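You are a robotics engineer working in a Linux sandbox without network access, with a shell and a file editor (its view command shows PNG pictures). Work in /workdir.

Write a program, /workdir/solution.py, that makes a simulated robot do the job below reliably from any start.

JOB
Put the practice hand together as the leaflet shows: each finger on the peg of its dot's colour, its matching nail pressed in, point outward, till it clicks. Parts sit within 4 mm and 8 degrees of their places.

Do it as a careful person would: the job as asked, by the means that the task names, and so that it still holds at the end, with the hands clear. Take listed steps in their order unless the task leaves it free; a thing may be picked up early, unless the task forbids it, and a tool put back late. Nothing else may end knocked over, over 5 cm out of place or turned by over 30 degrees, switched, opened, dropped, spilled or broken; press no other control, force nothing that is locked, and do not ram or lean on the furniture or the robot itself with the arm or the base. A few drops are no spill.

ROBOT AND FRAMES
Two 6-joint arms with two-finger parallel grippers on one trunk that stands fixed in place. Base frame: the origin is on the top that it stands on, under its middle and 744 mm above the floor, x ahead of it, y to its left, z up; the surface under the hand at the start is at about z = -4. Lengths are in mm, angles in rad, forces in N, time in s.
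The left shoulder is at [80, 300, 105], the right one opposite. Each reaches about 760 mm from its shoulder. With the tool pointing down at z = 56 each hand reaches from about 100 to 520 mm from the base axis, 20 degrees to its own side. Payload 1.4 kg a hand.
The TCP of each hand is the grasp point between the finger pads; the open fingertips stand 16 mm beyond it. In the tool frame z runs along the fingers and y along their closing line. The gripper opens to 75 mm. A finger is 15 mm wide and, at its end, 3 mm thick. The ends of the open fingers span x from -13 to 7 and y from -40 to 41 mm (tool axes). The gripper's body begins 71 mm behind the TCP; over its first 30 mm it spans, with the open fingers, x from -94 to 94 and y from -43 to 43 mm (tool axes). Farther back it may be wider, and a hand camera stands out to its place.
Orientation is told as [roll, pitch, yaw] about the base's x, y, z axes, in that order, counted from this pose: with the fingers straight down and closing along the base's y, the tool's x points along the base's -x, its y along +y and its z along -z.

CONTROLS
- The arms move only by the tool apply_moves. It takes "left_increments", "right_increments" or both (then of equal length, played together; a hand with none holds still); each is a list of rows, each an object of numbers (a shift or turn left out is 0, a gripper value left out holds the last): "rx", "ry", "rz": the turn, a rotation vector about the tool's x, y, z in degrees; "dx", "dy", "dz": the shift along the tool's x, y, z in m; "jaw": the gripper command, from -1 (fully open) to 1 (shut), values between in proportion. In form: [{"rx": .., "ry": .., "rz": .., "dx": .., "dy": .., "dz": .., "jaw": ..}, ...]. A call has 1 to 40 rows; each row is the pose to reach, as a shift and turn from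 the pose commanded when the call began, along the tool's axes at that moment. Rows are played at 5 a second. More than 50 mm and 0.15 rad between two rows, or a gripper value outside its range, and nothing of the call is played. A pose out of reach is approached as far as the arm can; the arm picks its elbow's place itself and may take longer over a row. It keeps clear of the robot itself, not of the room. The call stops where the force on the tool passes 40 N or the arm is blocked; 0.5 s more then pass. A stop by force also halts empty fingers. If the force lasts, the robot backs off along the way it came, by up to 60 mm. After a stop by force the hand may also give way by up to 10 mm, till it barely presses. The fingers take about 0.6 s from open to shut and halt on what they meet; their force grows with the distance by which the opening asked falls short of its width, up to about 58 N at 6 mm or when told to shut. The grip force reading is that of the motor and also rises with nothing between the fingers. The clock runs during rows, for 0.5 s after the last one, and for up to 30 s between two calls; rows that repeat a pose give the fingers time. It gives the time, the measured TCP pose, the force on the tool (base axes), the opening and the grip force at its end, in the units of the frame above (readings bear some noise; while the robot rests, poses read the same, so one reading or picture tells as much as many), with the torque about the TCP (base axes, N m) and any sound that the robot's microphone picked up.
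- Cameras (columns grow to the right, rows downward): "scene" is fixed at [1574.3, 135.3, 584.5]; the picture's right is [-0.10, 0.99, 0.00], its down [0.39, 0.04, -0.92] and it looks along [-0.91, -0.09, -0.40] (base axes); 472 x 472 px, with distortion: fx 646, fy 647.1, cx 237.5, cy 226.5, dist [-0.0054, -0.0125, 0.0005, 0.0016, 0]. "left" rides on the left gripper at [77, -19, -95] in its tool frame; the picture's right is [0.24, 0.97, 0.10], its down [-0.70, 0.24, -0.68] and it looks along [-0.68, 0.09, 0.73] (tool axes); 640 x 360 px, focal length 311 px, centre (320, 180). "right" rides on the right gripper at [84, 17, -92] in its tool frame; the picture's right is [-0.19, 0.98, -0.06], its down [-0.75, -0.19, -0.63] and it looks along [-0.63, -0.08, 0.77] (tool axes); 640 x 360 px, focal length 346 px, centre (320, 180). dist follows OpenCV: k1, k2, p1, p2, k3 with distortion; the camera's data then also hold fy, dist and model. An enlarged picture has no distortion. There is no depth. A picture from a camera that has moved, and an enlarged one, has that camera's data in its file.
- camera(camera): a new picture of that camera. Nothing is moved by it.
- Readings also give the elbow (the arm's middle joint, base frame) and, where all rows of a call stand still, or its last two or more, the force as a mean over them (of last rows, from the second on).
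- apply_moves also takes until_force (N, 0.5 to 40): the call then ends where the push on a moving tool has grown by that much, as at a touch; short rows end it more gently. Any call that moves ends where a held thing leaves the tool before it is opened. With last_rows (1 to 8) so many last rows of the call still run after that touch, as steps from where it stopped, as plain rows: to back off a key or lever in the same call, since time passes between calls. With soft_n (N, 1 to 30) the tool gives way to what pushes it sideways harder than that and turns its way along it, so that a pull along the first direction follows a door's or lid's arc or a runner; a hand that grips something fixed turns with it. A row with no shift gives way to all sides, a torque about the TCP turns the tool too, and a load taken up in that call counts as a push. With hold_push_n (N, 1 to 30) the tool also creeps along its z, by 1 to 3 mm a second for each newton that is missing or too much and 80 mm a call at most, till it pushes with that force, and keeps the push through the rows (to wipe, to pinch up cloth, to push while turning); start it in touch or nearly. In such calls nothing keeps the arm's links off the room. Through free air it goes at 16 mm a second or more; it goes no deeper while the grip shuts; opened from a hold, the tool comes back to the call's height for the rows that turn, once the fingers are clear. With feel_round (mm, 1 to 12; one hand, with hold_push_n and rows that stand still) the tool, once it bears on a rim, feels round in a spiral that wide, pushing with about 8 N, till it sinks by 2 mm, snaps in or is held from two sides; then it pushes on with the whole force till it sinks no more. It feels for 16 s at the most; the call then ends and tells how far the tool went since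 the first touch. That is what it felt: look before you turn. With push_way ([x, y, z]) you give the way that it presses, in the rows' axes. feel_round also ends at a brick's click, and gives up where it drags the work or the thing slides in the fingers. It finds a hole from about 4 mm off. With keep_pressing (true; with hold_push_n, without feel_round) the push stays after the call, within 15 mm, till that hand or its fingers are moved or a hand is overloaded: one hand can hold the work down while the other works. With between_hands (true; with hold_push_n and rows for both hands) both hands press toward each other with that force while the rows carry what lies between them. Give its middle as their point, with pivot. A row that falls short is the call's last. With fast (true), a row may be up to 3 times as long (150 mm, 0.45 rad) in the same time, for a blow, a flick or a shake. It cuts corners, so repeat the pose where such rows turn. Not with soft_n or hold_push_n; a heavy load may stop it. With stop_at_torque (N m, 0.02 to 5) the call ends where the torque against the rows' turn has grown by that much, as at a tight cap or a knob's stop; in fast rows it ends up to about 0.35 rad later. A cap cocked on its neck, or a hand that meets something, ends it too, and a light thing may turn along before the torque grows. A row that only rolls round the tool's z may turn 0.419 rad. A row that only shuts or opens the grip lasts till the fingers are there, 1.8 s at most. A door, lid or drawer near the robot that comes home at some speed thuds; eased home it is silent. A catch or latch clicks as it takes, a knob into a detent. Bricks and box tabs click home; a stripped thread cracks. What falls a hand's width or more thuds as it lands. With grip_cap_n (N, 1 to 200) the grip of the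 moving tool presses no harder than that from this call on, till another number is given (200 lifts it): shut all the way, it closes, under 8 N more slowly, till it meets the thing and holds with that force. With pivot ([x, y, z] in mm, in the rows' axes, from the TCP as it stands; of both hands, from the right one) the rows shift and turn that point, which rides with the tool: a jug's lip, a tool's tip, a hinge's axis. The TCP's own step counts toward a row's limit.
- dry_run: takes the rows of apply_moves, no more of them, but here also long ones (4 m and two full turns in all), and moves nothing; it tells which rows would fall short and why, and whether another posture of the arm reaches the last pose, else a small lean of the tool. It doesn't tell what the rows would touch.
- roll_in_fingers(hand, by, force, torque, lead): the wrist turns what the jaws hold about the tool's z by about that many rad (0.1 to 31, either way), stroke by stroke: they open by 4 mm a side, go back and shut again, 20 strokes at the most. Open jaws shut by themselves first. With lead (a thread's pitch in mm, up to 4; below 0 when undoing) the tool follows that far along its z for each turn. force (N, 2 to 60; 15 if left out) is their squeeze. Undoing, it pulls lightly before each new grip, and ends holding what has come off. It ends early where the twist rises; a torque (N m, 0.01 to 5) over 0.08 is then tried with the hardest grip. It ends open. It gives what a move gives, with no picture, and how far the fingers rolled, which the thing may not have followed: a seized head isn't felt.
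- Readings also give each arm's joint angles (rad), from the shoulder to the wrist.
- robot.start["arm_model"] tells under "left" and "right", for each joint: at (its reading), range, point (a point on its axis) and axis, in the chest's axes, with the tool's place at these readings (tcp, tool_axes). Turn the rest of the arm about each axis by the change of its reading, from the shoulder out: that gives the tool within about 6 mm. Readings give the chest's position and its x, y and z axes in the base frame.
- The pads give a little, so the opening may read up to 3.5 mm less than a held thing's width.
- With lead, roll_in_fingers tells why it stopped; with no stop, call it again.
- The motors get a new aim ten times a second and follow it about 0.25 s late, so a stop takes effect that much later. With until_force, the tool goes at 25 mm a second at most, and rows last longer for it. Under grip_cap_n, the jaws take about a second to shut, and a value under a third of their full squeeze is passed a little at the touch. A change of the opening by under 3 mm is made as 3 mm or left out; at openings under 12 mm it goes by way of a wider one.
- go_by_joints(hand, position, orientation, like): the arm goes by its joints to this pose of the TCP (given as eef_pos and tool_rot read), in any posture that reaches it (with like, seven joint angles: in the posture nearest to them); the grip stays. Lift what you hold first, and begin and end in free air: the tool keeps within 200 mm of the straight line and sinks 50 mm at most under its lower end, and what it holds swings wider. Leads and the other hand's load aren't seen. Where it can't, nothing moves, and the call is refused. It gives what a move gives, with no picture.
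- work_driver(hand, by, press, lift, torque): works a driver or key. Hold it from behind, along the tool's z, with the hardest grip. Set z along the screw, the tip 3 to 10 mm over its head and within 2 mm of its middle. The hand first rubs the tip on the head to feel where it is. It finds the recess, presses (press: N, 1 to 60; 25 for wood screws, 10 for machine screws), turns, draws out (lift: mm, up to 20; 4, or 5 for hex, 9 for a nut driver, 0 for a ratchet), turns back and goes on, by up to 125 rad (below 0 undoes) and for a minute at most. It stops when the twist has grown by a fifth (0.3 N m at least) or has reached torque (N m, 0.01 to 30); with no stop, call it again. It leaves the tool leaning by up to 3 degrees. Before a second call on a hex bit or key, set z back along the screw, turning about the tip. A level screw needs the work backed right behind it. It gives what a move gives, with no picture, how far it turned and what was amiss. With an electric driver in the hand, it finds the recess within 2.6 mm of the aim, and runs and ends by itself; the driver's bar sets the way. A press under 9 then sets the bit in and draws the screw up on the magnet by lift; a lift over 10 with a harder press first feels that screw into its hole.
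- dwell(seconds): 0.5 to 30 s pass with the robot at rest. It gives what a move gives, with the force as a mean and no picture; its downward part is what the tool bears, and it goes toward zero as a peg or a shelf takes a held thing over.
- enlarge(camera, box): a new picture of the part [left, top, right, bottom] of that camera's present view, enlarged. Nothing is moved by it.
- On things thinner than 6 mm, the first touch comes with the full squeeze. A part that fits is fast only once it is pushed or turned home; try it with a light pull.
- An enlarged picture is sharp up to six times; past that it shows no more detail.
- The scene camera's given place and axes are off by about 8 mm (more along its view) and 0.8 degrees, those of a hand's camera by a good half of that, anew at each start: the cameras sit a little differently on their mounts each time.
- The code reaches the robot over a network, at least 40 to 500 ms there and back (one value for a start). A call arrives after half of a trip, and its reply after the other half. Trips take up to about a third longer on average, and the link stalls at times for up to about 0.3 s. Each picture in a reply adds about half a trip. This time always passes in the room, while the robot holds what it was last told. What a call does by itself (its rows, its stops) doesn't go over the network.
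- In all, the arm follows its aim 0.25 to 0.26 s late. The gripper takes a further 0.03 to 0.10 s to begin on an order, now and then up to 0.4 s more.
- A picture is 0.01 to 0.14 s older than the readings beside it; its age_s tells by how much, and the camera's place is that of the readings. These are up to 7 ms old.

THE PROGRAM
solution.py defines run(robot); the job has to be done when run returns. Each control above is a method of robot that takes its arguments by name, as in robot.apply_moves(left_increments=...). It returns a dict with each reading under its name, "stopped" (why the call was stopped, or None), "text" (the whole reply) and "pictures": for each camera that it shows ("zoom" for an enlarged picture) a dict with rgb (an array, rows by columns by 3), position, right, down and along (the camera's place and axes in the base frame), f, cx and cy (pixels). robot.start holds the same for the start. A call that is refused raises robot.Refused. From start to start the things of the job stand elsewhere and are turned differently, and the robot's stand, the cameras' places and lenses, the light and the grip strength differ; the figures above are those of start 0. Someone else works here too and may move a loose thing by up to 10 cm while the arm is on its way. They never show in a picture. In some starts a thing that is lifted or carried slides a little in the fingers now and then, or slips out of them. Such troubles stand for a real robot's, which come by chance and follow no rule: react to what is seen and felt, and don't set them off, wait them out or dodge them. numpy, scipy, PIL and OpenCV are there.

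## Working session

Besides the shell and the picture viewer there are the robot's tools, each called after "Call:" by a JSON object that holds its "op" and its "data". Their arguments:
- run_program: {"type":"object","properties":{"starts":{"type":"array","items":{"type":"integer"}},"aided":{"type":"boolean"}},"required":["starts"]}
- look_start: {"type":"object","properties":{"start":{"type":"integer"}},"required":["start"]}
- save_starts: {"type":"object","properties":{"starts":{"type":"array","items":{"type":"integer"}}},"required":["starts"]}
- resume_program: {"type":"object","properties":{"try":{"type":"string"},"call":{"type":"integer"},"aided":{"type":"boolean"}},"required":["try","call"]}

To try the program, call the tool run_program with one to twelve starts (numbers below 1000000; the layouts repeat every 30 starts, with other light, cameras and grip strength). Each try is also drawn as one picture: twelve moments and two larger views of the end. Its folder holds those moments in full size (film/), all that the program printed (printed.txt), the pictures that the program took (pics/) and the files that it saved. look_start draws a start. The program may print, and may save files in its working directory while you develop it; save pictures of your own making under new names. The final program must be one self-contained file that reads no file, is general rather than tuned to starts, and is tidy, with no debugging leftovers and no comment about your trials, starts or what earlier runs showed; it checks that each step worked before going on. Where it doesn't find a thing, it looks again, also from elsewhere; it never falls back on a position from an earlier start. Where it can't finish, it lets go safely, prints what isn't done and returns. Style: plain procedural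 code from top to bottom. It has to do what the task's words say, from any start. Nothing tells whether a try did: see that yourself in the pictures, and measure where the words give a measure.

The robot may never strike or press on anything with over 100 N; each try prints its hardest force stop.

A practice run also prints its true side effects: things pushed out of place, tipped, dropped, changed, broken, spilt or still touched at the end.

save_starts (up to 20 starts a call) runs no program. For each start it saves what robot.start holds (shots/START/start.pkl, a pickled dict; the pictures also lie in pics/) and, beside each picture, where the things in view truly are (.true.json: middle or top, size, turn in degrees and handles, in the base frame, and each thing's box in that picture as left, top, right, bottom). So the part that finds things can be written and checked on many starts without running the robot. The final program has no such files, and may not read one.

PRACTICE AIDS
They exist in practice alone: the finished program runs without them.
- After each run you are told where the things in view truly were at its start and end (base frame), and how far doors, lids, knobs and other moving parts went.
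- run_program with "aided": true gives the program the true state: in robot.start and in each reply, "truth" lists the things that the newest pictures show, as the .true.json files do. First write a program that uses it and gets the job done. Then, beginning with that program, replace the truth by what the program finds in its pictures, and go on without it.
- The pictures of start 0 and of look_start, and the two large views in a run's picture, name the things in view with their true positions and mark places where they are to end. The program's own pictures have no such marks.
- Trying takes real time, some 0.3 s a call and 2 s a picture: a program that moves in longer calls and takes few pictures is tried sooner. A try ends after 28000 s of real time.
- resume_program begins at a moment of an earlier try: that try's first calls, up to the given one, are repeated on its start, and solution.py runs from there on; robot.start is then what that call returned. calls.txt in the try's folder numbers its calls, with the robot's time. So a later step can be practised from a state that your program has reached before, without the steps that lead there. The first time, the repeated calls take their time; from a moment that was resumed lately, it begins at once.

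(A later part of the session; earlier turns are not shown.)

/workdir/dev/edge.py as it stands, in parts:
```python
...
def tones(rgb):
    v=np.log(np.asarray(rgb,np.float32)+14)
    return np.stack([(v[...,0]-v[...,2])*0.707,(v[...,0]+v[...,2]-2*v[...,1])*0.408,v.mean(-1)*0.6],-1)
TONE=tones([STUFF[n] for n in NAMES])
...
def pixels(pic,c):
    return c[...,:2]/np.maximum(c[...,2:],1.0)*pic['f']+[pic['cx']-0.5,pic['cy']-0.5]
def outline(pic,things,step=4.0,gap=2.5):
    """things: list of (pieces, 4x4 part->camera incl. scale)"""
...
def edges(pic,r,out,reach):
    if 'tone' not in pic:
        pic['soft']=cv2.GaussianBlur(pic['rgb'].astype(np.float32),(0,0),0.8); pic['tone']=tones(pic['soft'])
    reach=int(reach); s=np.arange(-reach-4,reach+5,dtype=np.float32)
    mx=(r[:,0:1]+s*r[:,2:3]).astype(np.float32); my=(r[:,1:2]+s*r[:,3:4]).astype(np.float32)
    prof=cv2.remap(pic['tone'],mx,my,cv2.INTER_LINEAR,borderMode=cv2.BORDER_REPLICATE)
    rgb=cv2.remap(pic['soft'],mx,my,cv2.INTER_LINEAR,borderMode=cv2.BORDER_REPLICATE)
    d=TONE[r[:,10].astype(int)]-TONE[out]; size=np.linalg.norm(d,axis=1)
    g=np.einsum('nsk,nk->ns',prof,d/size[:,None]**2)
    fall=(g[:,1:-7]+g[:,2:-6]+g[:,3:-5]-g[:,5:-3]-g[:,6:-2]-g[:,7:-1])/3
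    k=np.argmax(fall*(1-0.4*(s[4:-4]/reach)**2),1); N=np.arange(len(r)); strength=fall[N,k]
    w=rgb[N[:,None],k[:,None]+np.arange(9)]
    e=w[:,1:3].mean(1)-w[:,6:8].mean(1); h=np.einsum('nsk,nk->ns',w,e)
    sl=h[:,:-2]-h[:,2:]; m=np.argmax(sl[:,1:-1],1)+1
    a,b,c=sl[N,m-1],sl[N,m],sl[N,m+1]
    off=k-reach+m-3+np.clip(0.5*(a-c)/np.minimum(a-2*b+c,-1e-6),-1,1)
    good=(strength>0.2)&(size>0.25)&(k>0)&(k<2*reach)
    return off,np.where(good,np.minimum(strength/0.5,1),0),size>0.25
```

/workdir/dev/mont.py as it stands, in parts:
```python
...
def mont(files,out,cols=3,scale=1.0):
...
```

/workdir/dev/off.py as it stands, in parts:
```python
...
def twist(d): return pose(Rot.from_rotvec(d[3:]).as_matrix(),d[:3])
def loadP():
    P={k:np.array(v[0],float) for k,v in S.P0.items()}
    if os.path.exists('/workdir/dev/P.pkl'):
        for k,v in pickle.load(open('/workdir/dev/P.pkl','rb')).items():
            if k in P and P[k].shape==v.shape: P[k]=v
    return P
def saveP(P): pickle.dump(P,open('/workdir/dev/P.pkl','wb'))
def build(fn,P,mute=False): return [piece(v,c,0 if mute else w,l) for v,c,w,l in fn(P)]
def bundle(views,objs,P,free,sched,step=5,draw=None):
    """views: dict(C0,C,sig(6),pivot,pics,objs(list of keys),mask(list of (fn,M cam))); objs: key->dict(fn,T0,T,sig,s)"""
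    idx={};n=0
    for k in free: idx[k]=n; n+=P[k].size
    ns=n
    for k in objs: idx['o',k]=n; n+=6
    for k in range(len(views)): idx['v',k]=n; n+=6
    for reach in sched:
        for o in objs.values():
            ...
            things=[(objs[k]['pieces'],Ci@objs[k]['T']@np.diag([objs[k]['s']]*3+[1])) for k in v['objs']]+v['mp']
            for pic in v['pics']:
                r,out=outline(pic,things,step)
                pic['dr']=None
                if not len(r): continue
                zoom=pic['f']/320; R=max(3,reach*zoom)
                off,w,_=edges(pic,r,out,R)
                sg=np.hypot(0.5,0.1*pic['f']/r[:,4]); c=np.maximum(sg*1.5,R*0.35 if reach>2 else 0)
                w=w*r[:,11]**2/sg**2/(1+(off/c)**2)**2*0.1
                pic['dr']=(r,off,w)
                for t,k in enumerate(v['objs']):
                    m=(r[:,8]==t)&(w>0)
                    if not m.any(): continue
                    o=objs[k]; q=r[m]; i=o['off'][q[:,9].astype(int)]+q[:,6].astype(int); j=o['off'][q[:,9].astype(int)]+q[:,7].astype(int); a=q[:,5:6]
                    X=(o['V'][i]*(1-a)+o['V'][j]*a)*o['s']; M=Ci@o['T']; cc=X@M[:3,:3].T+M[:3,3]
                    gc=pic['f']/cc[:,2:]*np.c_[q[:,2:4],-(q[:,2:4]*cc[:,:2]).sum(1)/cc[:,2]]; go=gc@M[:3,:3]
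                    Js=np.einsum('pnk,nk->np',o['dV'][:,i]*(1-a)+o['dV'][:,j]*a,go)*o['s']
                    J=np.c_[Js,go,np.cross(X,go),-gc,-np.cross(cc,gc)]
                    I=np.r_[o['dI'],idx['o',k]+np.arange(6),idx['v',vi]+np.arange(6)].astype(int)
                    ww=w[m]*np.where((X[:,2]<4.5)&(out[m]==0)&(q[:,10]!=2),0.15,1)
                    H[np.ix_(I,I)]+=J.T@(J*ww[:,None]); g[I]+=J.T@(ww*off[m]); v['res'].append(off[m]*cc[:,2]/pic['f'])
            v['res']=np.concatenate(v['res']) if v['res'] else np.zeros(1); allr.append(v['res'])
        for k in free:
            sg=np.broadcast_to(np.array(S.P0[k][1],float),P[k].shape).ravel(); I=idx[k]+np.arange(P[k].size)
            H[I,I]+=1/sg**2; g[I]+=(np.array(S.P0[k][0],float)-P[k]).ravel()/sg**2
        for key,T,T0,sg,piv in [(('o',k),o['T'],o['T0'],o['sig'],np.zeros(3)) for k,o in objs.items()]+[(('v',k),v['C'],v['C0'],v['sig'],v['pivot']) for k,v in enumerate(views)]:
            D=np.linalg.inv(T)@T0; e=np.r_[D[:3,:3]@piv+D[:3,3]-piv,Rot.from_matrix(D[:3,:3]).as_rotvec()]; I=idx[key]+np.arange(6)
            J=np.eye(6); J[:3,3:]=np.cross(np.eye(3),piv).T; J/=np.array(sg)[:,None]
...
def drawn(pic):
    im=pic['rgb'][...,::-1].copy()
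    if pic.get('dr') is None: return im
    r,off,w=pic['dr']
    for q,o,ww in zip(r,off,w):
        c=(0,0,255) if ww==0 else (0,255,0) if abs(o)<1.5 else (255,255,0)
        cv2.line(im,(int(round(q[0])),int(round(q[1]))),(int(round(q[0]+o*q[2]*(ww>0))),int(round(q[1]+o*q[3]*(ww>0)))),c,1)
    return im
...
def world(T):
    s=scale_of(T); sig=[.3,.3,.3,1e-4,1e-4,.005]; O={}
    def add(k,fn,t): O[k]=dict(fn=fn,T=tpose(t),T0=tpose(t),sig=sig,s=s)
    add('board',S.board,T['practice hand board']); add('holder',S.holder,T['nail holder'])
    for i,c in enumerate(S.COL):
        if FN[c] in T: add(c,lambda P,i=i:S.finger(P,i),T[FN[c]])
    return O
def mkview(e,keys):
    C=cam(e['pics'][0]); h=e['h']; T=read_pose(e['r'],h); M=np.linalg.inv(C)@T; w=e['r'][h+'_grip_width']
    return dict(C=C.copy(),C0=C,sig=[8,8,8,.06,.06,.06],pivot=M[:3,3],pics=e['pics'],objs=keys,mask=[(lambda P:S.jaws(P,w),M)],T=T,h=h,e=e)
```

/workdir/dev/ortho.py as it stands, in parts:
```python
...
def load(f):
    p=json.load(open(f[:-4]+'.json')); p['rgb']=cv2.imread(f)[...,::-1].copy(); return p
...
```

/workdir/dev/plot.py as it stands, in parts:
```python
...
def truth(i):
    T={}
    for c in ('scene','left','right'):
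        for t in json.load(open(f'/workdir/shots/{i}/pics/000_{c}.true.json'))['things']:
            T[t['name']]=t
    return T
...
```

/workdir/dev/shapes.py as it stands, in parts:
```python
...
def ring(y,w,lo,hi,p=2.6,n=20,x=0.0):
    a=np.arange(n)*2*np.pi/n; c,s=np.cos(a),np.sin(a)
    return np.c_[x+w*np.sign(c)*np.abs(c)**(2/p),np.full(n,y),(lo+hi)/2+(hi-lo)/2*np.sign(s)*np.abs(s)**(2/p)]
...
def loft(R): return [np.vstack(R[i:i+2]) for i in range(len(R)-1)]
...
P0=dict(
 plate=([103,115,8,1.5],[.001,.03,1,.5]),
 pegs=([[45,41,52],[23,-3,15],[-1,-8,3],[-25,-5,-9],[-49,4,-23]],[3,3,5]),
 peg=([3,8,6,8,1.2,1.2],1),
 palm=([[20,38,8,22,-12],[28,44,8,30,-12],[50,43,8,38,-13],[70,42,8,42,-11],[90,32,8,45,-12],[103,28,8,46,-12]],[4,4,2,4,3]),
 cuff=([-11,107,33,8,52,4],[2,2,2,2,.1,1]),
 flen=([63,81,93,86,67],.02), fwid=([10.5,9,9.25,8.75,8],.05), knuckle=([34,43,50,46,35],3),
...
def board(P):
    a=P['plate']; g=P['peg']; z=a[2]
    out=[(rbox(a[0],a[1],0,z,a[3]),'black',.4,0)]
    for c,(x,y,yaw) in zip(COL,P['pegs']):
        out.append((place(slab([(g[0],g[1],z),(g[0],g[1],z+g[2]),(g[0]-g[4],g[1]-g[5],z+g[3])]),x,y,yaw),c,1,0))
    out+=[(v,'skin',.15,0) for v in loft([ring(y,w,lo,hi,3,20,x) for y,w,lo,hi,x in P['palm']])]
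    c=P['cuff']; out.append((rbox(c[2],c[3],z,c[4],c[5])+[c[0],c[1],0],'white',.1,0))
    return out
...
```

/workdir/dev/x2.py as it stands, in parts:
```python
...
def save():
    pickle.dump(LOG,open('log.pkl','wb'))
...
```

View /workdir/pics/m.png

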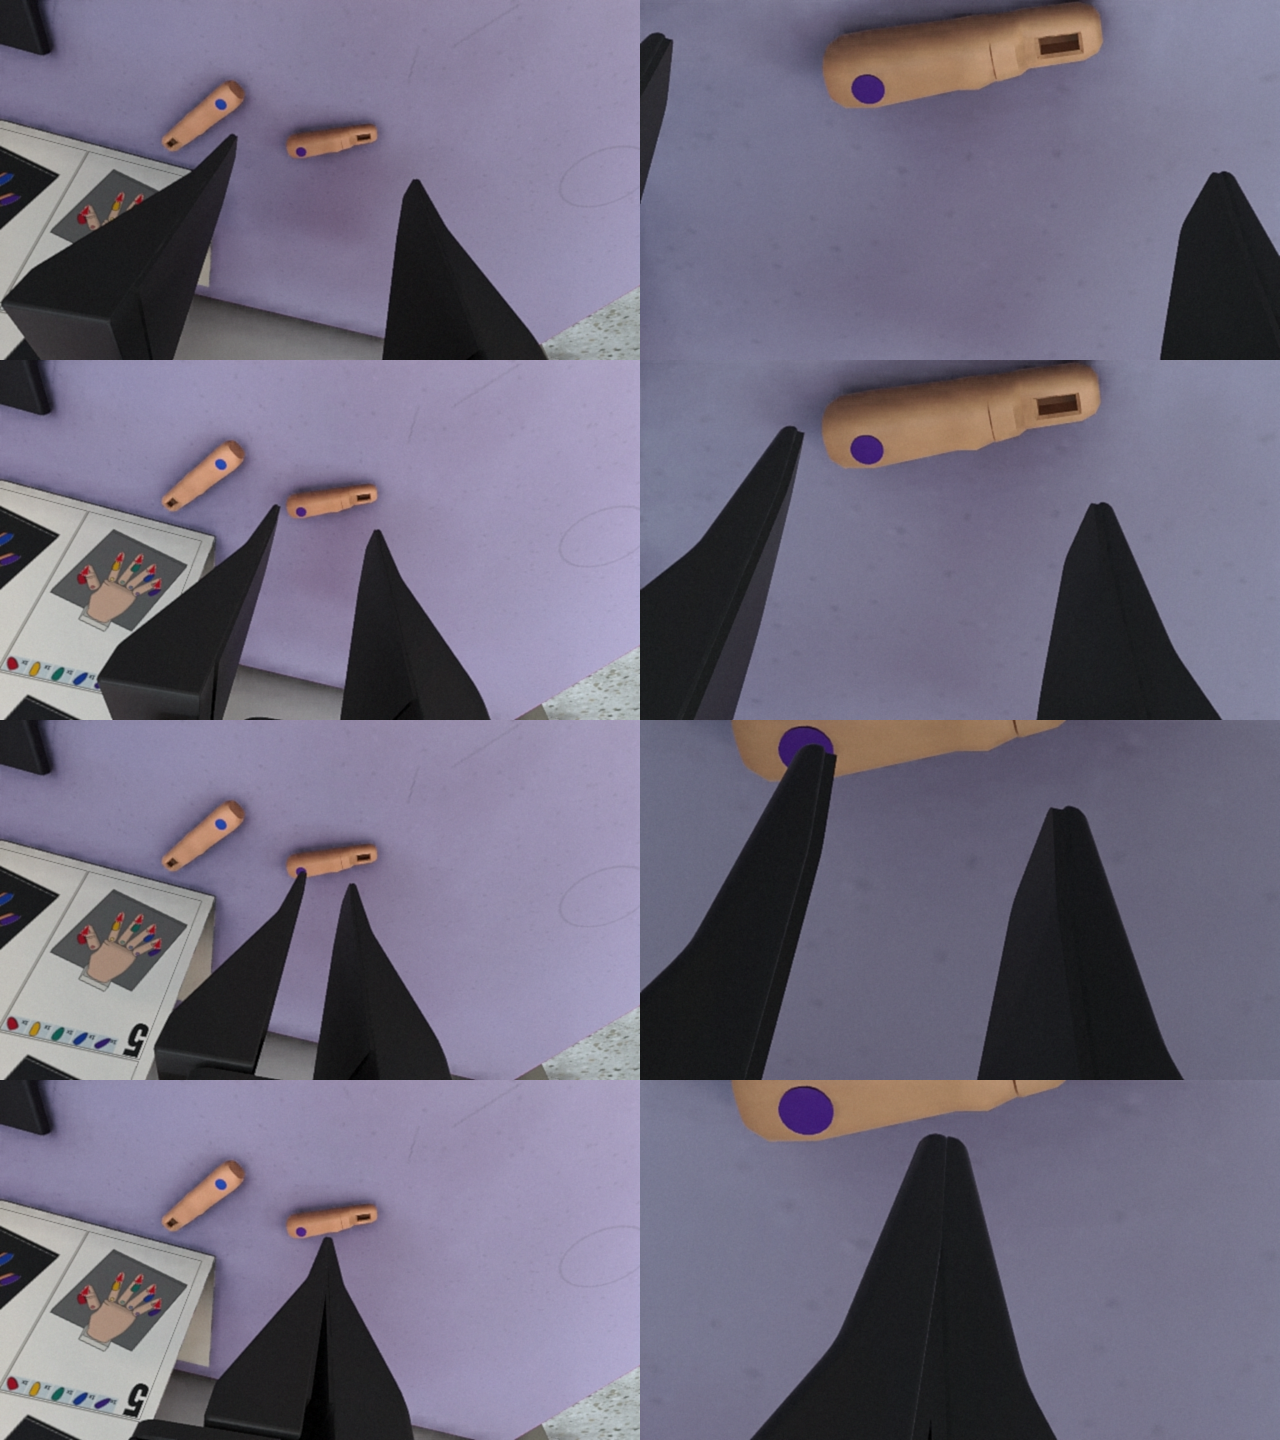

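```bash
cd /workdir && cat >> dev/off.py <<'E'
def shift_search(v,objs,P,span=72):
    pic=v['pics'][0]; Ci=np.linalg.inv(v['C'])
    for o in objs.values():
        if 'pieces' not in o: o['pieces']=build(o['fn'],P)
    things=[(objs[k]['pieces'],Ci@objs[k]['T']@np.diag([objs[k]['s']]*3+[1])) for k in v['objs']]
    r,out=outline(pic,things,5)
    t=tones(cv2.GaussianBlur(pic['rgb'].astype('f4'),(0,0),2)); d=TONE[r[:,10].astype(int)]-TONE[out]; d/=np.maximum((d*d).sum(1,keepdims=True),.1)
    g=np.arange(-span,span+1,3); sh=np.stack(np.meshgrid(g,g),-1).reshape(-1,1,2); best=(-1e9,)
    c=np.array([320,180])
    for a in (-.05,0,.05):
      for sc in (.95,1,1.05):
        u=(r[:,:2]-c)@np.array([[np.cos(a),np.sin(a)],[-np.sin(a),np.cos(a)]])*sc+c
        smp=lambda q:cv2.remap(t,(q+sh).astype('f4'),None,cv2.INTER_NEAREST,borderMode=cv2.BORDER_REPLICATE)
        e=smp(u-4*r[:,2:4])-smp(u+4*r[:,2:4]); pr=(e*d).sum(-1); cs=pr/(np.linalg.norm(e,axis=-1)*np.linalg.norm(d,axis=1)+1e-6)
        s=(np.clip(pr,0,.6)*(cs>.8)*r[:,11]).sum(1); k=s.argmax()
        if s[k]>best[0]: best=(s[k],sh[k,0],a,sc)
    _,s,a,sc=best
    v['C']=v['C']@twist(np.r_[0,0,np.median(r[:,4])*(1-1/sc),s[1]/pic['f']*.92,-s[0]/pic['f']*.95,-a])
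    return best
E
cat > dev/t.py <<'E'
from off import *
P=loadP(); P['plate'][2]=12
R={}
for st in (7,9,17):
    L=pickle.load(open(f'runs/010_start{st}/log.pkl','rb'))
    O=world(truth(st))
    for o in O.values(): o['sig']=[.01]*3+[1e-4]*3
    t=time.time()
    for k,e in enumerate(L):
        if e['tag']=='jaw': continue
        v=mkview(e,list(O)); b=shift_search(v,O,P); v['pics']=e['pics'][:1]
        import io,contextlib
        with contextlib.redirect_stdout(io.StringIO()): bundle([v],O,P,[],[14,10,7,5,3,2],8)
        r,off,w=v['pics'][0]['dr']; q=np.mean((w>0)&(abs(off)<1.5))
        R[st,k]=(v['C'],q)
        for p in e['pics']: p.pop('tone',0); p.pop('soft',0)
    print(st,time.time()-t,np.array([R[k][1] for k in R if k[0]==st]))
pickle.dump(R,open('dev/C10.pkl','wb'))
E
python3 dev/t.py
```

```text
7 63.29339051246643 [0.68 0.55 0.51 0.51 0.51 0.52 0.64 0.56 0.67 0.6  0.62 0.83 0.71 0.62 0.28 0.64 0.29 0.69 0.62 0.72 0.78 0.75 0.69 0.3  0.75 0.79 0.56 0.53 0.56 0.45 0.53 0.43 0.53 0.59 0.42 0.59 0.35 0.43 0.42
 0.49 0.47 0.42 0.52 0.43 0.51 0.55 0.43 0.5  0.45 0.37 0.46 0.61 0.5  0.43 0.45 0.46 0.46 0.41 0.61 0.65 0.69 0.68 0.77 0.82 0.77 0.77 0.77 0.93 0.69 0.7  0.95 0.79 1.   0.86 0.98 0.67 0.65 0.8
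 0.73 0.78 0.68 0.82 0.56 0.8  0.82 0.74]
9 52.00869870185852 [0.55 0.48 0.6  0.35 0.54 0.43 0.24 0.62 0.34 0.72 0.53 0.8  0.65 0.55 0.53 0.61 0.77 0.74 0.75 0.59 0.67 0.5  0.62 0.64 0.65 0.76 0.54 0.53 0.55 0.64 0.58 0.69 0.54 0.44 0.54 0.64 0.59 0.68 0.38
 0.45 0.47 0.46 0.64 0.46 0.5  0.63 0.44 0.57 0.44 0.6  0.42 0.47 0.55 0.5  0.55 0.47 0.59 0.42 0.76 0.61 0.67 0.75 0.82 0.8  0.93 0.75 0.64 0.65 0.9  0.67 0.99 0.51 0.59 0.89 0.99 0.78]
17 56.68646478652954 [0.67 0.57 0.53 0.53 0.65 0.69 0.75 0.83 0.71 0.69 0.69 0.59 0.6  0.75 0.57 0.58 0.64 0.79 0.81 0.64 0.66 0.58 0.67 0.61 0.67 0.81 0.73 0.83 0.45 0.57 0.49 0.47 0.4  0.57 0.51 0.45 0.62 0.52 0.61
 0.44 0.68 0.4  0.42 0.37 0.41 0.52 0.37 0.48 0.56 0.39 0.47 0.54 0.56 0.4  0.45 0.44 0.44 0.52 0.82 0.71 0.93 0.96 0.72 0.7  0.75 0.83 0.78 0.88 0.63 0.43 0.73 0.65 0.75 0.79 0.79 0.56 0.96 0.87
 0.68 0.67 0.83 0.89 0.95]
```

```bash
cd /workdir && cat >> dev/off.py <<'E'
def load10(tags,starts=(7,9,17),minq=.33):
    R=pickle.load(open('/workdir/dev/C10.pkl','rb')); V=[];O={}
    for st in starts:
        L=pickle.load(open(f'/workdir/runs/010_start{st}/log.pkl','rb'))
        o={(st,k):x for k,x in world(truth(st)).items()}; O.update(o)
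        for k,e in enumerate(L):
            if (st,k) in R and R[st,k][1]>minq and any(t in e['tag'] for t in tags):
                v=mkview(e,list(o)); v['C']=R[st,k][0].copy(); v['key']=(st,k); V.append(v)
    return V,O
def save10(V):
    R=pickle.load(open('/workdir/dev/C10.pkl','rb'))
    for v in V: R[v['key']]=(v['C'],R[v['key']][1])
    pickle.dump(R,open('/workdir/dev/C10.pkl','wb'))
E
python3 - <<'E'
import re
s=open('/workdir/dev/edge.py').read()
s=s.replace("""    if 'tone' not in pic:
        pic['soft']=cv2.GaussianBlur(pic['rgb'].astype(np.float32),(0,0),0.8); pic['tone']=tones(pic['soft'])
""","""    soft=cv2.GaussianBlur(pic['rgb'].astype(np.float32),(0,0),0.8)
""").replace("""    prof=cv2.remap(pic['tone'],mx,my,cv2.INTER_LINEAR,borderMode=cv2.BORDER_REPLICATE)
    rgb=cv2.remap(pic['soft'],mx,my,cv2.INTER_LINEAR,borderMode=cv2.BORDER_REPLICATE)
""","""    rgb=cv2.remap(soft,mx,my,cv2.INTER_LINEAR,borderMode=cv2.BORDER_REPLICATE); prof=tones(rgb)
""")
open('/workdir/dev/edge.py','w').write(s)
E
cat > dev/t.py <<'E'
from off import *
P=loadP(); P['plate'][2]=12
V,O=load10(['board'],(17,))
V=[V[i] for i in (0,4,9,11)]
bundle(V,O,P,[],[3,2])
mont([drawn(p) for v in V for p in v['pics'][:2]],'pics/m.png',2,1)
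E
python3 dev/t.py
```

```text
reach 2 n 2068 med mm 0.075 p90 0.633
```

View /workdir/pics/m.png

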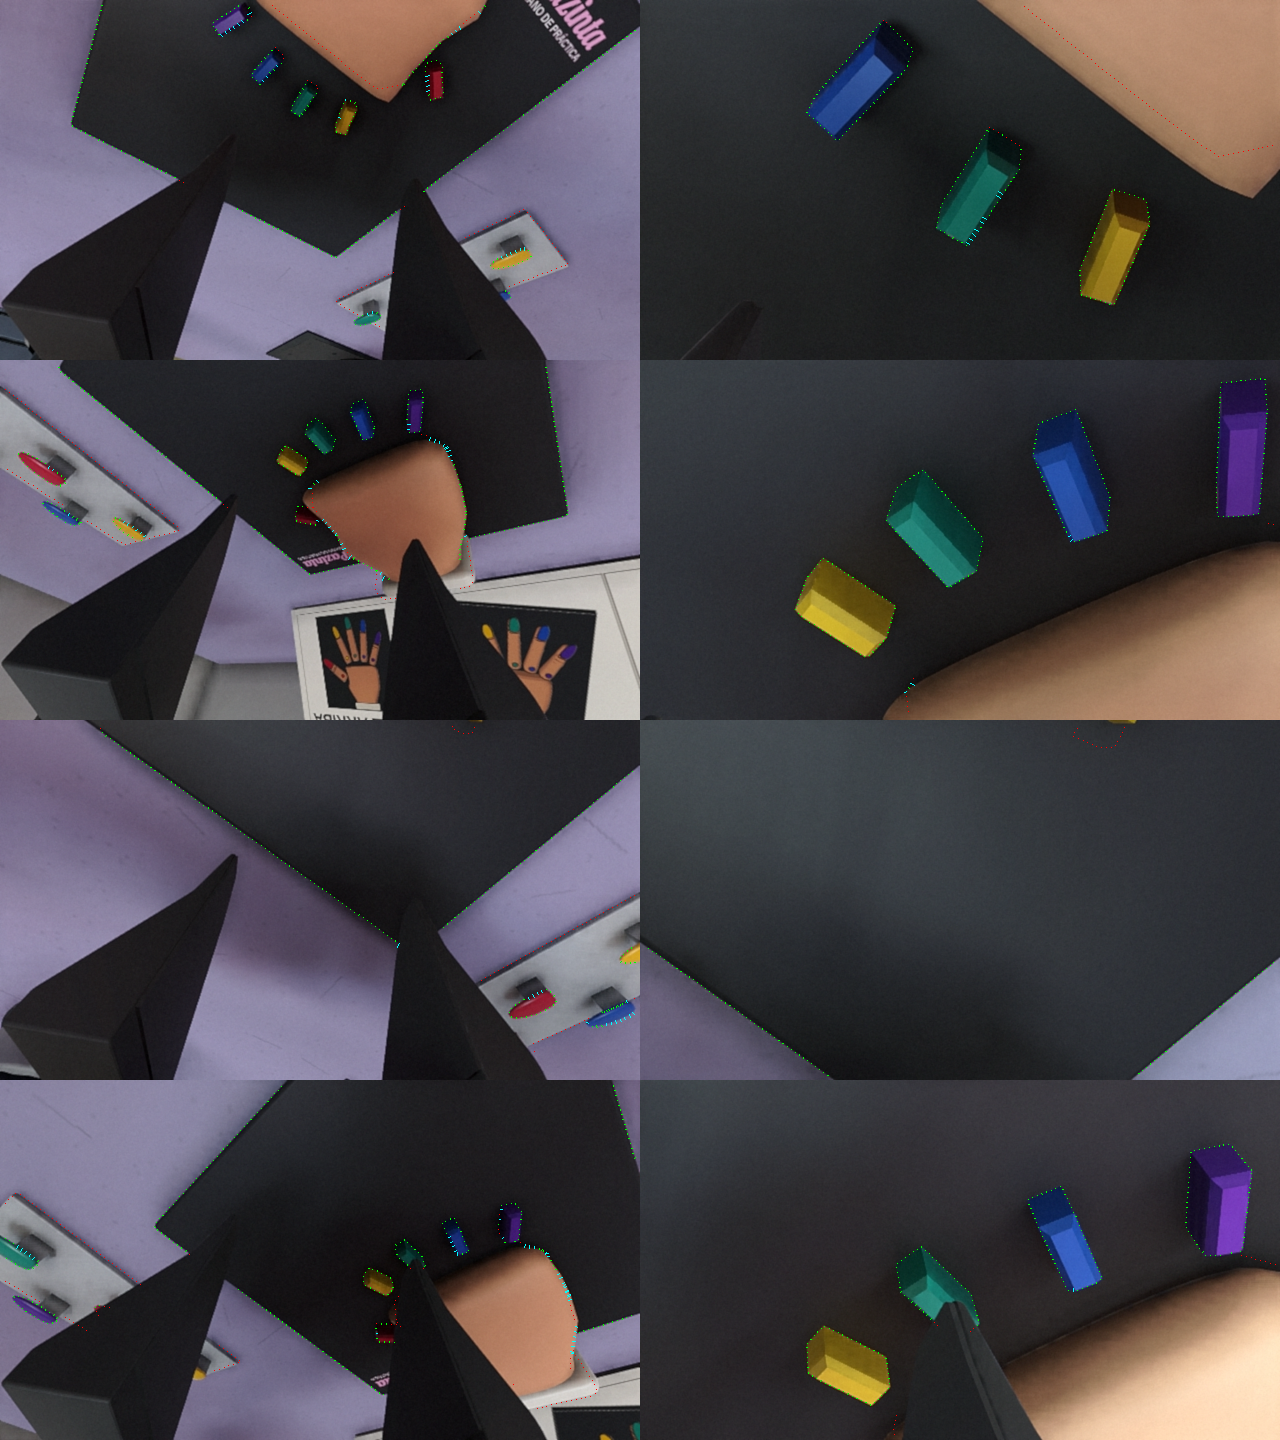

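```bash
cd /workdir && cat > dev/t.py <<'E'
from off import *
P=loadP(); P['plate'][2]=12
V,O=load10(['board'],minq=.5)
# space carving of skin
xs=np.arange(-75,60,1.5); ys=np.arange(0,115,1.5); zs=np.arange(12,60,1.5)
G=np.stack(np.meshgrid(xs,ys,zs,indexing='ij'),-1).reshape(-1,3); out=np.zeros(len(G)); ins=np.zeros(len(G))
for v in V:
    o=O[v['key'][0],'board']; p=v['pics'][0]; M=np.linalg.inv(v['C'])@o['T']
    uv=pixels(p,G*o['s']@M[:3,:3].T+M[:3,3]).round().astype(int)
    im=cv2.GaussianBlur(p['rgb'],(0,0),.8).astype(float); skin=(im[...,0]>im[...,2]*1.25+3)&(im[...,1]>im[...,2])
    white=(im.min(-1)>90)&(im[...,1]>.9*im[...,2])
    jm=np.zeros((360,640),np.uint8); fn,Mj=v['mask'][0]
    for x in fn(P): cv2.fillConvexPoly(jm,cv2.convexHull(pixels(p,x[0]@Mj[:3,:3].T+Mj[:3,3]).astype(np.int32)),1)
    jm=cv2.dilate(jm,np.ones((61,61),np.uint8))>0
    m=np.flatnonzero((uv[:,0]>=0)&(uv[:,0]<640)&(uv[:,1]>=0)&(uv[:,1]<230)); u=uv[m]
    out[m]+=(~skin&~jm&~white)[u[:,1],u[:,0]]; ins[m]+=skin[u[:,1],u[:,0]]
K=((out<=2)&(ins>5)).reshape(len(xs),len(ys),len(zs))
Hm=(K*zs).max(2)
np.save('dev/palm.npy',G[K.ravel()])
print('    ',' '.join('%3d'%x for x in xs[::3]))
for j in range(0,len(ys),2): print('%3d:'%ys[j],' '.join('%3d'%h if h else '  .' for h in Hm[::3,j]))
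E
python3 dev/t.py
```

```text
     -75 -70 -66 -61 -57 -52 -48 -43 -39 -34 -30 -25 -21 -16 -12  -7  -3   1   6  10  15  19  24  28  33  37  42  46  51  55
  0:   .   .   .   .   .   .   .   .   .   .   .   .   .   .   .   .   .   .   .   .   .  24  21   .   .   .   .   .   .   .
  3:   .   .   .   .   .   .   .   .   .   .   .   .   .   .   .   .   .   .   .   .   .   .   .   .   .   .   .   .   .   .
  6:   .   .   .   .   .   .   .   .   .   .   .   .   .   .   .   .   .   .   .   .   .   .   .   .   .   .   .   .   .   .
  9:   .   .   .   .   .   .   .   .   .   .   .   .   .   .   .   .   .   .   .   .   .   .   .   .   .   .   .   .   .   .
 12:   .   .   .   .   .   .   .   .   .   .   .   .   .   .   .   .   .   .   .   .   .   .   .   .   .   .   .   .   .   .
 15:   .   .   .   .   .   .  25  27  28  30  30  30  30  30  30  30  30  30  30  30  30  28  27   .   .   .   .   .   .   .
 18:   .   .   .   .   .  24  30  31  33  33  34  34  33  34  34  34  34  34  33  33  33  31  31  28   .   .   .   .   .   .
 21:   .   .   .   .   .  30  33  36  36  36  36  36  36  36  37  36  36  36  36  36  34  33  31  30   .   .   .   .   .   .
 24:   .   .   .   .  25  33  36  36  39  39  40  40  42  42  40  39  37  37  37  37  36  34  33  30   .   .   .   .   .   .
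 27:   .   .   .   .  27  33  36  37  39  42  42  43  45  45  42  40  40  39  39  37  37  34  33  30   .   .   .   .   .   .
 30:   .   .   .   .  28  33  34  39  40  42  42  45  48  46  45  45  42  42  40  39  37  36  33  28   .   .   .   .   .   .
 33:   .   .   .   .  30  34  37  39  40  43  43  48  48  48  48  46  43  42  42  39  39  36  33   .   .   .   .   .   .   .
 36:   .   .   .   .  30  34  36  39  40  45  46  48  49  48  49  48  46  43  42  40  37  36  33   .   .   .   .   .   .   .
 39:   .   .   .   .  30  34  36  39  42  43  45  48  48  49  51  49  46  45  42  42  39  36  34   .   .   .   .   .   .   .
 42:   .   .   .   .  30  36  37  39  42  43  46  48  49  49  51  49  48  46  43  42  40  37  34   .   .   .   .   .   .   .
 45:   .   .   .   .  30  36  37  39  42  43  46  48  49  51  51  51  52  46  45  42  39  37  34   .   .   .   .   .   .   .
 48:   .   .   .   .  30  36  37  40  42  45  46  48  49  52  51  52  52  49  45  43  40  37  34   .   .   .   .   .   .   .
 51:   .   .   .   .  30  36  39  40  43  45  48  48  49  52  52  52  52  49  46  43  40  37  34   .   .   .   .   .   .   .
 54:   .   .   .   .  28  36  39  40  43  45  48  48  49  52  52  52  52  49  48  45  42  39  36  27   .   .   .   .   .   .
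 57:   .   .   .   .  27  36  39  40  42  45  46  48  51  54  52  52  52  49  48  46  43  39  37  30   .   .   .   .   .   .
 60:   .   .   .   .   .  36  39  40  43  45  48  58  52  54  52  54  54  51  48  46  43  40  37  31   .   .   .   .   .   .
 63:   .   .   .   .   .  36  39  40  43  45  58  58  52  54  57  58  52  51  48  46  43  40  37  33   .   .   .   .   .   .
 66:   .   .   .   .   .  36  39  40  43  52  57  58  52  58  57  58  52  52  48  45  43  42  39  34   .   .   .   .   .   .
 69:   .   .   .   .   .  34  39  40  43  52  54  58  58  58  57  58  57  52  48  45  43  40  39  33   .   .   .   .   .   .
 72:   .   .   .   .   .  33  39  40  43  49  55  58  58  58  58  58  57  55  48  46  43  40  37   .   .   .   .   .   .   .
 75:   .   .   .   .   .   .  37  40  43  51  55  58  58  58  57  58  57  55  48  45  42  39  36   .   .   .   .   .   .   .
 78:   .   .   .   .   .   .  37  40  45  51  54  57  58  57  57  58  57  55  46  45  42  39  34   .   .   .   .   .   .   .
 81:   .   .   .   .   .   .  36  40  45  49  54  57  58  58  57  57  58  51  46  43  42  37   .   .   .   .   .   .   .   .
 84:   .   .   .   .   .   .  34  40  45  49  52  57  57  57  57  57  58  55  46  43  40  37   .   .   .   .   .   .   .   .
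 87:   .   .   .   .   .   .   .  39  43  45  52  55  57  57  57  57  58  49  46  43  40  33   .   .   .   .   .   .   .   .
 90:   .   .   .   .   .   .   .  37  42  45  51  55  55  57  55  57  51  49  45  42  39   .   .   .   .   .   .   .   .   .
 93:   .   .   .   .   .   .   .  36  42  45  51  55  55  57  55  54  51  48  45  42  37   .   .   .   .   .   .   .   .   .
 96:   .   .   .   .   .   .   .  36  42  46  54  54  58  55  57  54  51  48  45  42  36   .   .   .   .   .   .   .   .   .
 99:   .   .   .   .   .   .   .   .  48  49  51  54  55  54  54  51  49  46  49  42   .   .   .   .   .   .   .   .   .   .
102:   .   .   .   .   .   .   .  43  45  46  46  46  46  46  46  46  46  45  42  45   .   .   .   .   .   .   .   .   .   .
105:   .   .   .   .   .   .   .  39  43  45  45  45  45  45  45  45  45  45  45  43  43   .   .   .   .   .   .   .   .   .
108:   .   .   .   .   .   .   .  39  42  43  45  45  45  45  45  45  45  43  43  42  40   .   .   .   .   .   .   .   .   .
111:   .   .   .   .   .   .   .  37  42  43  43  43  43  43  43  43  43  43  43  42  39   .   .   .   .   .   .   .   .   .
114:   .   .   .   .   .   .   .   .  40  42  43  43  42  42  42  42  42  42  42  42   .   .   .   .   .   .   .   .   .   .
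```

```bash
cd /workdir && python3 - <<'E'
s=open('dev/shapes.py').read()
s=s.replace(" palm=([[20,38,8,22,-12],[28,44,8,30,-12],[50,43,8,38,-13],[70,42,8,42,-11],[90,32,8,45,-12],[103,28,8,46,-12]],[4,4,2,4,3]),",
""" palm=([[-52,14,12],[-56,22,12],[-57,50,12],[-43,102,12],[12,102,12],[30,66,12],[30,13,12],
 [-51,14,25],[-56,22,26],[-57,40,28],[-55,60,30],[-49,80,32],[-42,102,34],[12,102,34],[20,85,33],[28,66,31],[28,40,30],[29,20,29],[29,14,26],[-12,13,28],
 [-45,20,32],[20,20,32],[-12,22,35],[-45,50,38],[15,50,38],[-12,60,42],[-35,100,41],[5,100,41]],2),""")
s=s.replace("out+=[(v,'skin',.15,0) for v in loft([ring(y,w,lo,hi,3,20,x) for y,w,lo,hi,x in P['palm']])]","out.append((P['palm'].copy(),'skin',.15,0))")
s=s.replace("plate=([103,115,8,1.5],[.001,.03,1,.5])","plate=([103,115,12,1.5],[.001,.03,3,1])").replace("cuff=([-11,107,33,8,52,4],[2,2,2,2,.1,1])","cuff=([-14,107,33,8,48,4],[2,2,2,2,3,1])")
s=s.replace("pegs=([[45,41,52],[23,-3,15],[-1,-8,3],[-25,-5,-9],[-49,4,-23]],[3,3,5])","pegs=([[44,37,52],[22,-6,19],[-2,-12,5],[-27,-9,-9],[-50,0,-25]],[5,5,5])").replace("peg=([3,8,6,8,1.2,1.2],1)","peg=([3,8,9,11,1.2,1.2],2)")
open('dev/shapes.py','w').write(s)
E
cat > dev/t.py <<'E'
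from off import *
P=loadP(); P['plate'][2]=12; P['cuff']=np.array(S.P0['cuff'][0],float)
V,O=load10(['board'],minq=.45)
for v in V: v['objs']=[k for k in v['objs'] if k[1]=='board']
O={k:o for k,o in O.items() if k[1]=='board'}
full={id(v):v['pics'] for v in V}
for v in V: v['pics']=v['pics'][:1]
fr=['plate','pegs','peg','palm','cuff']
sd=bundle(V,O,P,fr,[8,8,6,5,4,3,2,2])
for v in V: v['pics']=full[id(v)]
sd=bundle(V,O,P,fr,[3,2,2,1.5,1,1])
for k in fr: print(k,P[k].round(2).tolist(),sd[k].max())
saveP(P); save10(V)
for k,o in O.items(): print(k,(np.linalg.inv(o['T0'])@o['T'])[:3,3])
print(np.array([np.median(abs(v['res'])) for v in V]))
mont([drawn(p) for v in [V[i] for i in (3,20,40)] for p in v['pics'][:2]],'pics/m.png',2,1)
E
time python3 dev/t.py
```

```text
reach 2 n 16796 med mm 0.076 p90 0.905
reach 1 n 41209 med mm 0.039 p90 0.375
plate [103.0, 115.0, 13.04, 2.94] 0.5146828724110863
pegs [[44.25, 36.59, 51.98], [22.37, -6.79, 19.01], [-2.11, -11.99, 5.0], [-26.63, -8.96, -9.0], [-50.23, -0.62, -25.0]] 0.13108182404035593
peg [3.04, 8.03, 9.02, 11.06, 1.18, 1.18] 0.03135818785399283
palm [[-51.93, 15.87, 13.94], [-55.87, 22.03, 12.0], [-56.89, 50.0, 12.0], [-42.99, 102.0, 12.0], [11.99, 102.0, 12.0], [30.06, 66.02, 12.01], [29.73, 14.99, 14.8], [-51.03, 14.73, 25.53], [-56.1, 22.09, 26.27], [-57.36, 39.96, 28.19], [-55.2, 60.05, 30.07], [-49.03, 80.01, 32.02], [-42.01, 102.01, 34.01], [12.01, 102.01, 34.01], [20.07, 85.03, 33.02], [28.02, 66.0, 31.23], [28.0, 40.0, 30.0], [29.02, 19.7, 29.86], [29.54, 14.69, 27.12], [-12.02, 13.7, 28.39], [-45.21, 19.29, 32.69], [20.0, 19.98, 32.03], [-12.0, 22.0, 35.0], [-45.0, 50.0, 38.0], [15.01, 50.0, 38.02], [-12.0, 60.0, 42.0], [-35.0, 100.0, 41.0], [5.0, 100.0, 41.0]] 2.0
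cuff [-14.01, 107.0, 32.97, 7.98, 48.07, 4.0] 2.5553483913625863
(7, 'board') [ 0.15  0.01 -0.  ]
(9, 'board') [-0.03 -0.09  0.18]
(17, 'board') [-0.05  0.12  0.04]
[0.06 0.06 0.08 0.03 0.05 0.04 0.06 0.05 0.08 0.11 0.07 0.04 0.1  0.04 0.03 0.04 0.04 0.05 0.02 0.05 0.05 0.03 0.05 0.03 0.03 0.03 0.05 0.03 0.04 0.04 0.04 0.03 0.03 0.05 0.02 0.03 0.02 0.03 0.02
 0.03 0.02 0.03 0.03 0.03 0.05 0.05 0.03 0.09 0.02 0.05 0.04 0.04 0.04 0.06 0.02 0.05 0.05 0.08 0.05 0.08 0.04 0.03 0.02 0.04 0.03 0.03 0.03 0.05 0.07 0.05 0.04 0.04 0.04]
real	0m11.973s
user	0m22.631s
sys	0m0.767s
```

View /workdir/pics/m.png

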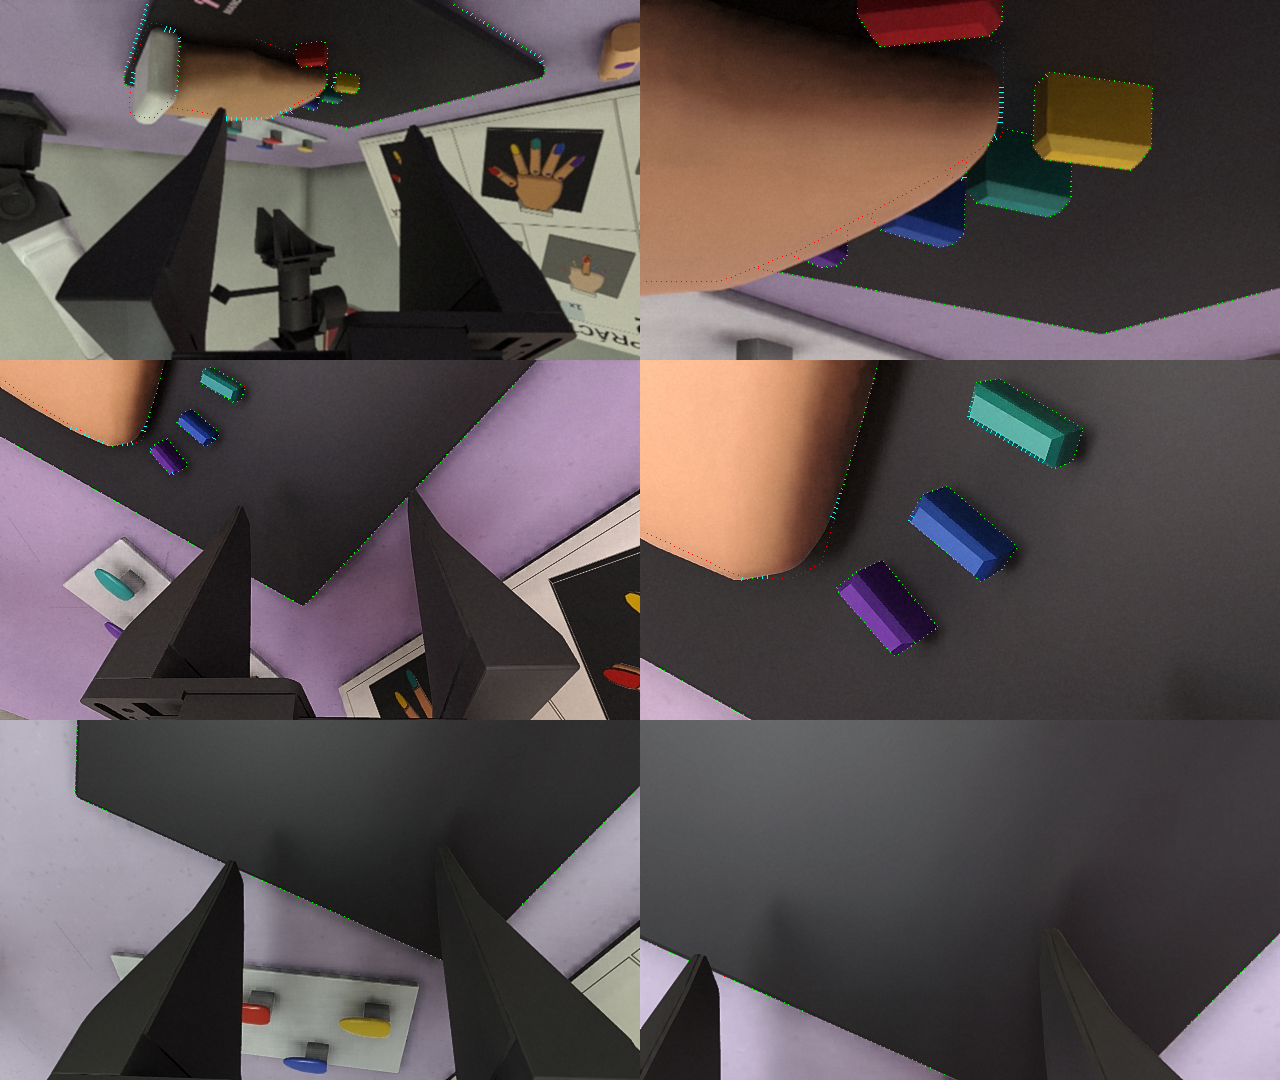

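```bash
cd /workdir && python3 - <<'E'
s=open('dev/off.py').read()
s=s.replace("def bundle(views,objs,P,free,sched,step=5,draw=None):","def bundle(views,objs,P,free,sched,step=5,flat=False):")
s=s.replace("w=w*r[:,11]**2/sg**2","w=w*(1 if flat else r[:,11]**2)/sg**2").replace("(q[:,10]!=2),0.15,1)","(q[:,10]!=2),0.7 if flat else 0.15,1)")
open('dev/off.py','w').write(s)
E
cat > dev/t.py <<'E'
from off import *
P=loadP(); P['plate'][2]=11
V,O=load10(['board'],minq=.45)
for v in V: v['objs']=[k for k in v['objs'] if k[1]=='board']; v['C'][2,3]-=2
O={k:o for k,o in O.items() if k[1]=='board'}
full={id(v):v['pics'] for v in V}
for v in V: v['pics']=v['pics'][:1]
fr=['plate','pegs','peg','palm','cuff']
sd=bundle(V,O,P,fr,[12,12,12,10,8,8,8,6,6,5,4,3,2,2],flat=True)
print(P['plate'])
for v in V: v['pics']=full[id(v)]
sd=bundle(V,O,P,fr,[3,3,2,2,1.5,1,1],flat=True)
for k in fr: print(k,P[k].round(2).tolist(),sd[k].max())
saveP(P); save10(V)
for k,o in O.items(): print(k,(np.linalg.inv(o['T0'])@o['T'])[:3,3])
print(np.array([np.median(abs(v['res'])) for v in V]))
mont([drawn(v['pics'][0]) for v in [V[i] for i in (1,3,5,20,30,55)]],'pics/m.png',2,1)
E
time python3 dev/t.py
```

```text
reach 2 n 18543 med mm 0.071 p90 0.699
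[103.   115.     9.51   2.75]
reach 1 n 45943 med mm 0.042 p90 0.363
plate [103.0, 115.0, 9.73, 2.85] 0.18165378454444955
pegs [[44.26, 36.66, 51.98], [22.37, -6.74, 19.02], [-2.13, -11.95, 5.01], [-26.66, -8.91, -9.0], [-50.27, -0.57, -24.99]] 0.12549196972272464
peg [3.04, 8.04, 9.02, 11.07, 1.18, 1.18] 0.0298719056837274
palm [[-44.51, 14.6, 12.51], [-55.23, 21.21, 16.19], [-56.22, 48.8, 16.31], [-40.4, 101.37, 14.56], [8.12, 99.81, 12.95], [28.59, 67.33, 19.29], [26.36, 14.66, 12.89], [-48.35, 14.63, 23.18], [-55.91, 21.72, 25.28], [-56.43, 38.04, 28.83], [-54.81, 61.41, 31.11], [-47.45, 78.56, 34.91], [-40.12, 101.42, 33.69], [11.25, 102.61, 34.13], [19.89, 84.93, 32.74], [26.46, 67.49, 34.99], [28.13, 40.06, 29.63], [26.75, 19.97, 28.15], [30.26, 14.66, 23.83], [-12.78, 14.74, 28.51], [-44.52, 18.57, 31.4], [17.54, 17.4, 30.51], [-11.72, 22.88, 34.43], [-48.29, 49.12, 37.11], [14.58, 50.21, 37.61], [-12.0, 60.0, 42.0], [-31.83, 102.17, 43.92], [1.22, 99.46, 45.68]] 2.0
cuff [-14.05, 106.23, 32.17, 7.1, 49.82, 5.71] 0.22474799341424676
(7, 'board') [0.15 0.01 0.1 ]
(9, 'board') [-0.03 -0.09  0.28]
(17, 'board') [-0.05  0.12  0.16]
[0.06 0.07 0.07 0.04 0.07 0.06 0.06 0.07 0.04 0.08 0.09 0.05 0.07 0.03 0.04 0.05 0.03 0.04 0.03 0.04 0.04 0.03 0.06 0.04 0.04 0.04 0.06 0.04 0.04 0.04 0.04 0.03 0.05 0.03 0.06 0.04 0.02 0.03 0.03
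 0.04 0.02 0.03 0.03 0.03 0.06 0.05 0.04 0.05 0.03 0.05 0.04 0.04 0.04 0.05 0.02 0.05 0.05 0.06 0.05 0.04 0.04 0.04 0.02 0.04 0.04 0.04 0.03 0.04 0.06 0.04 0.04 0.04 0.04]
real	0m18.912s
user	0m35.770s
sys	0m1.312s
```

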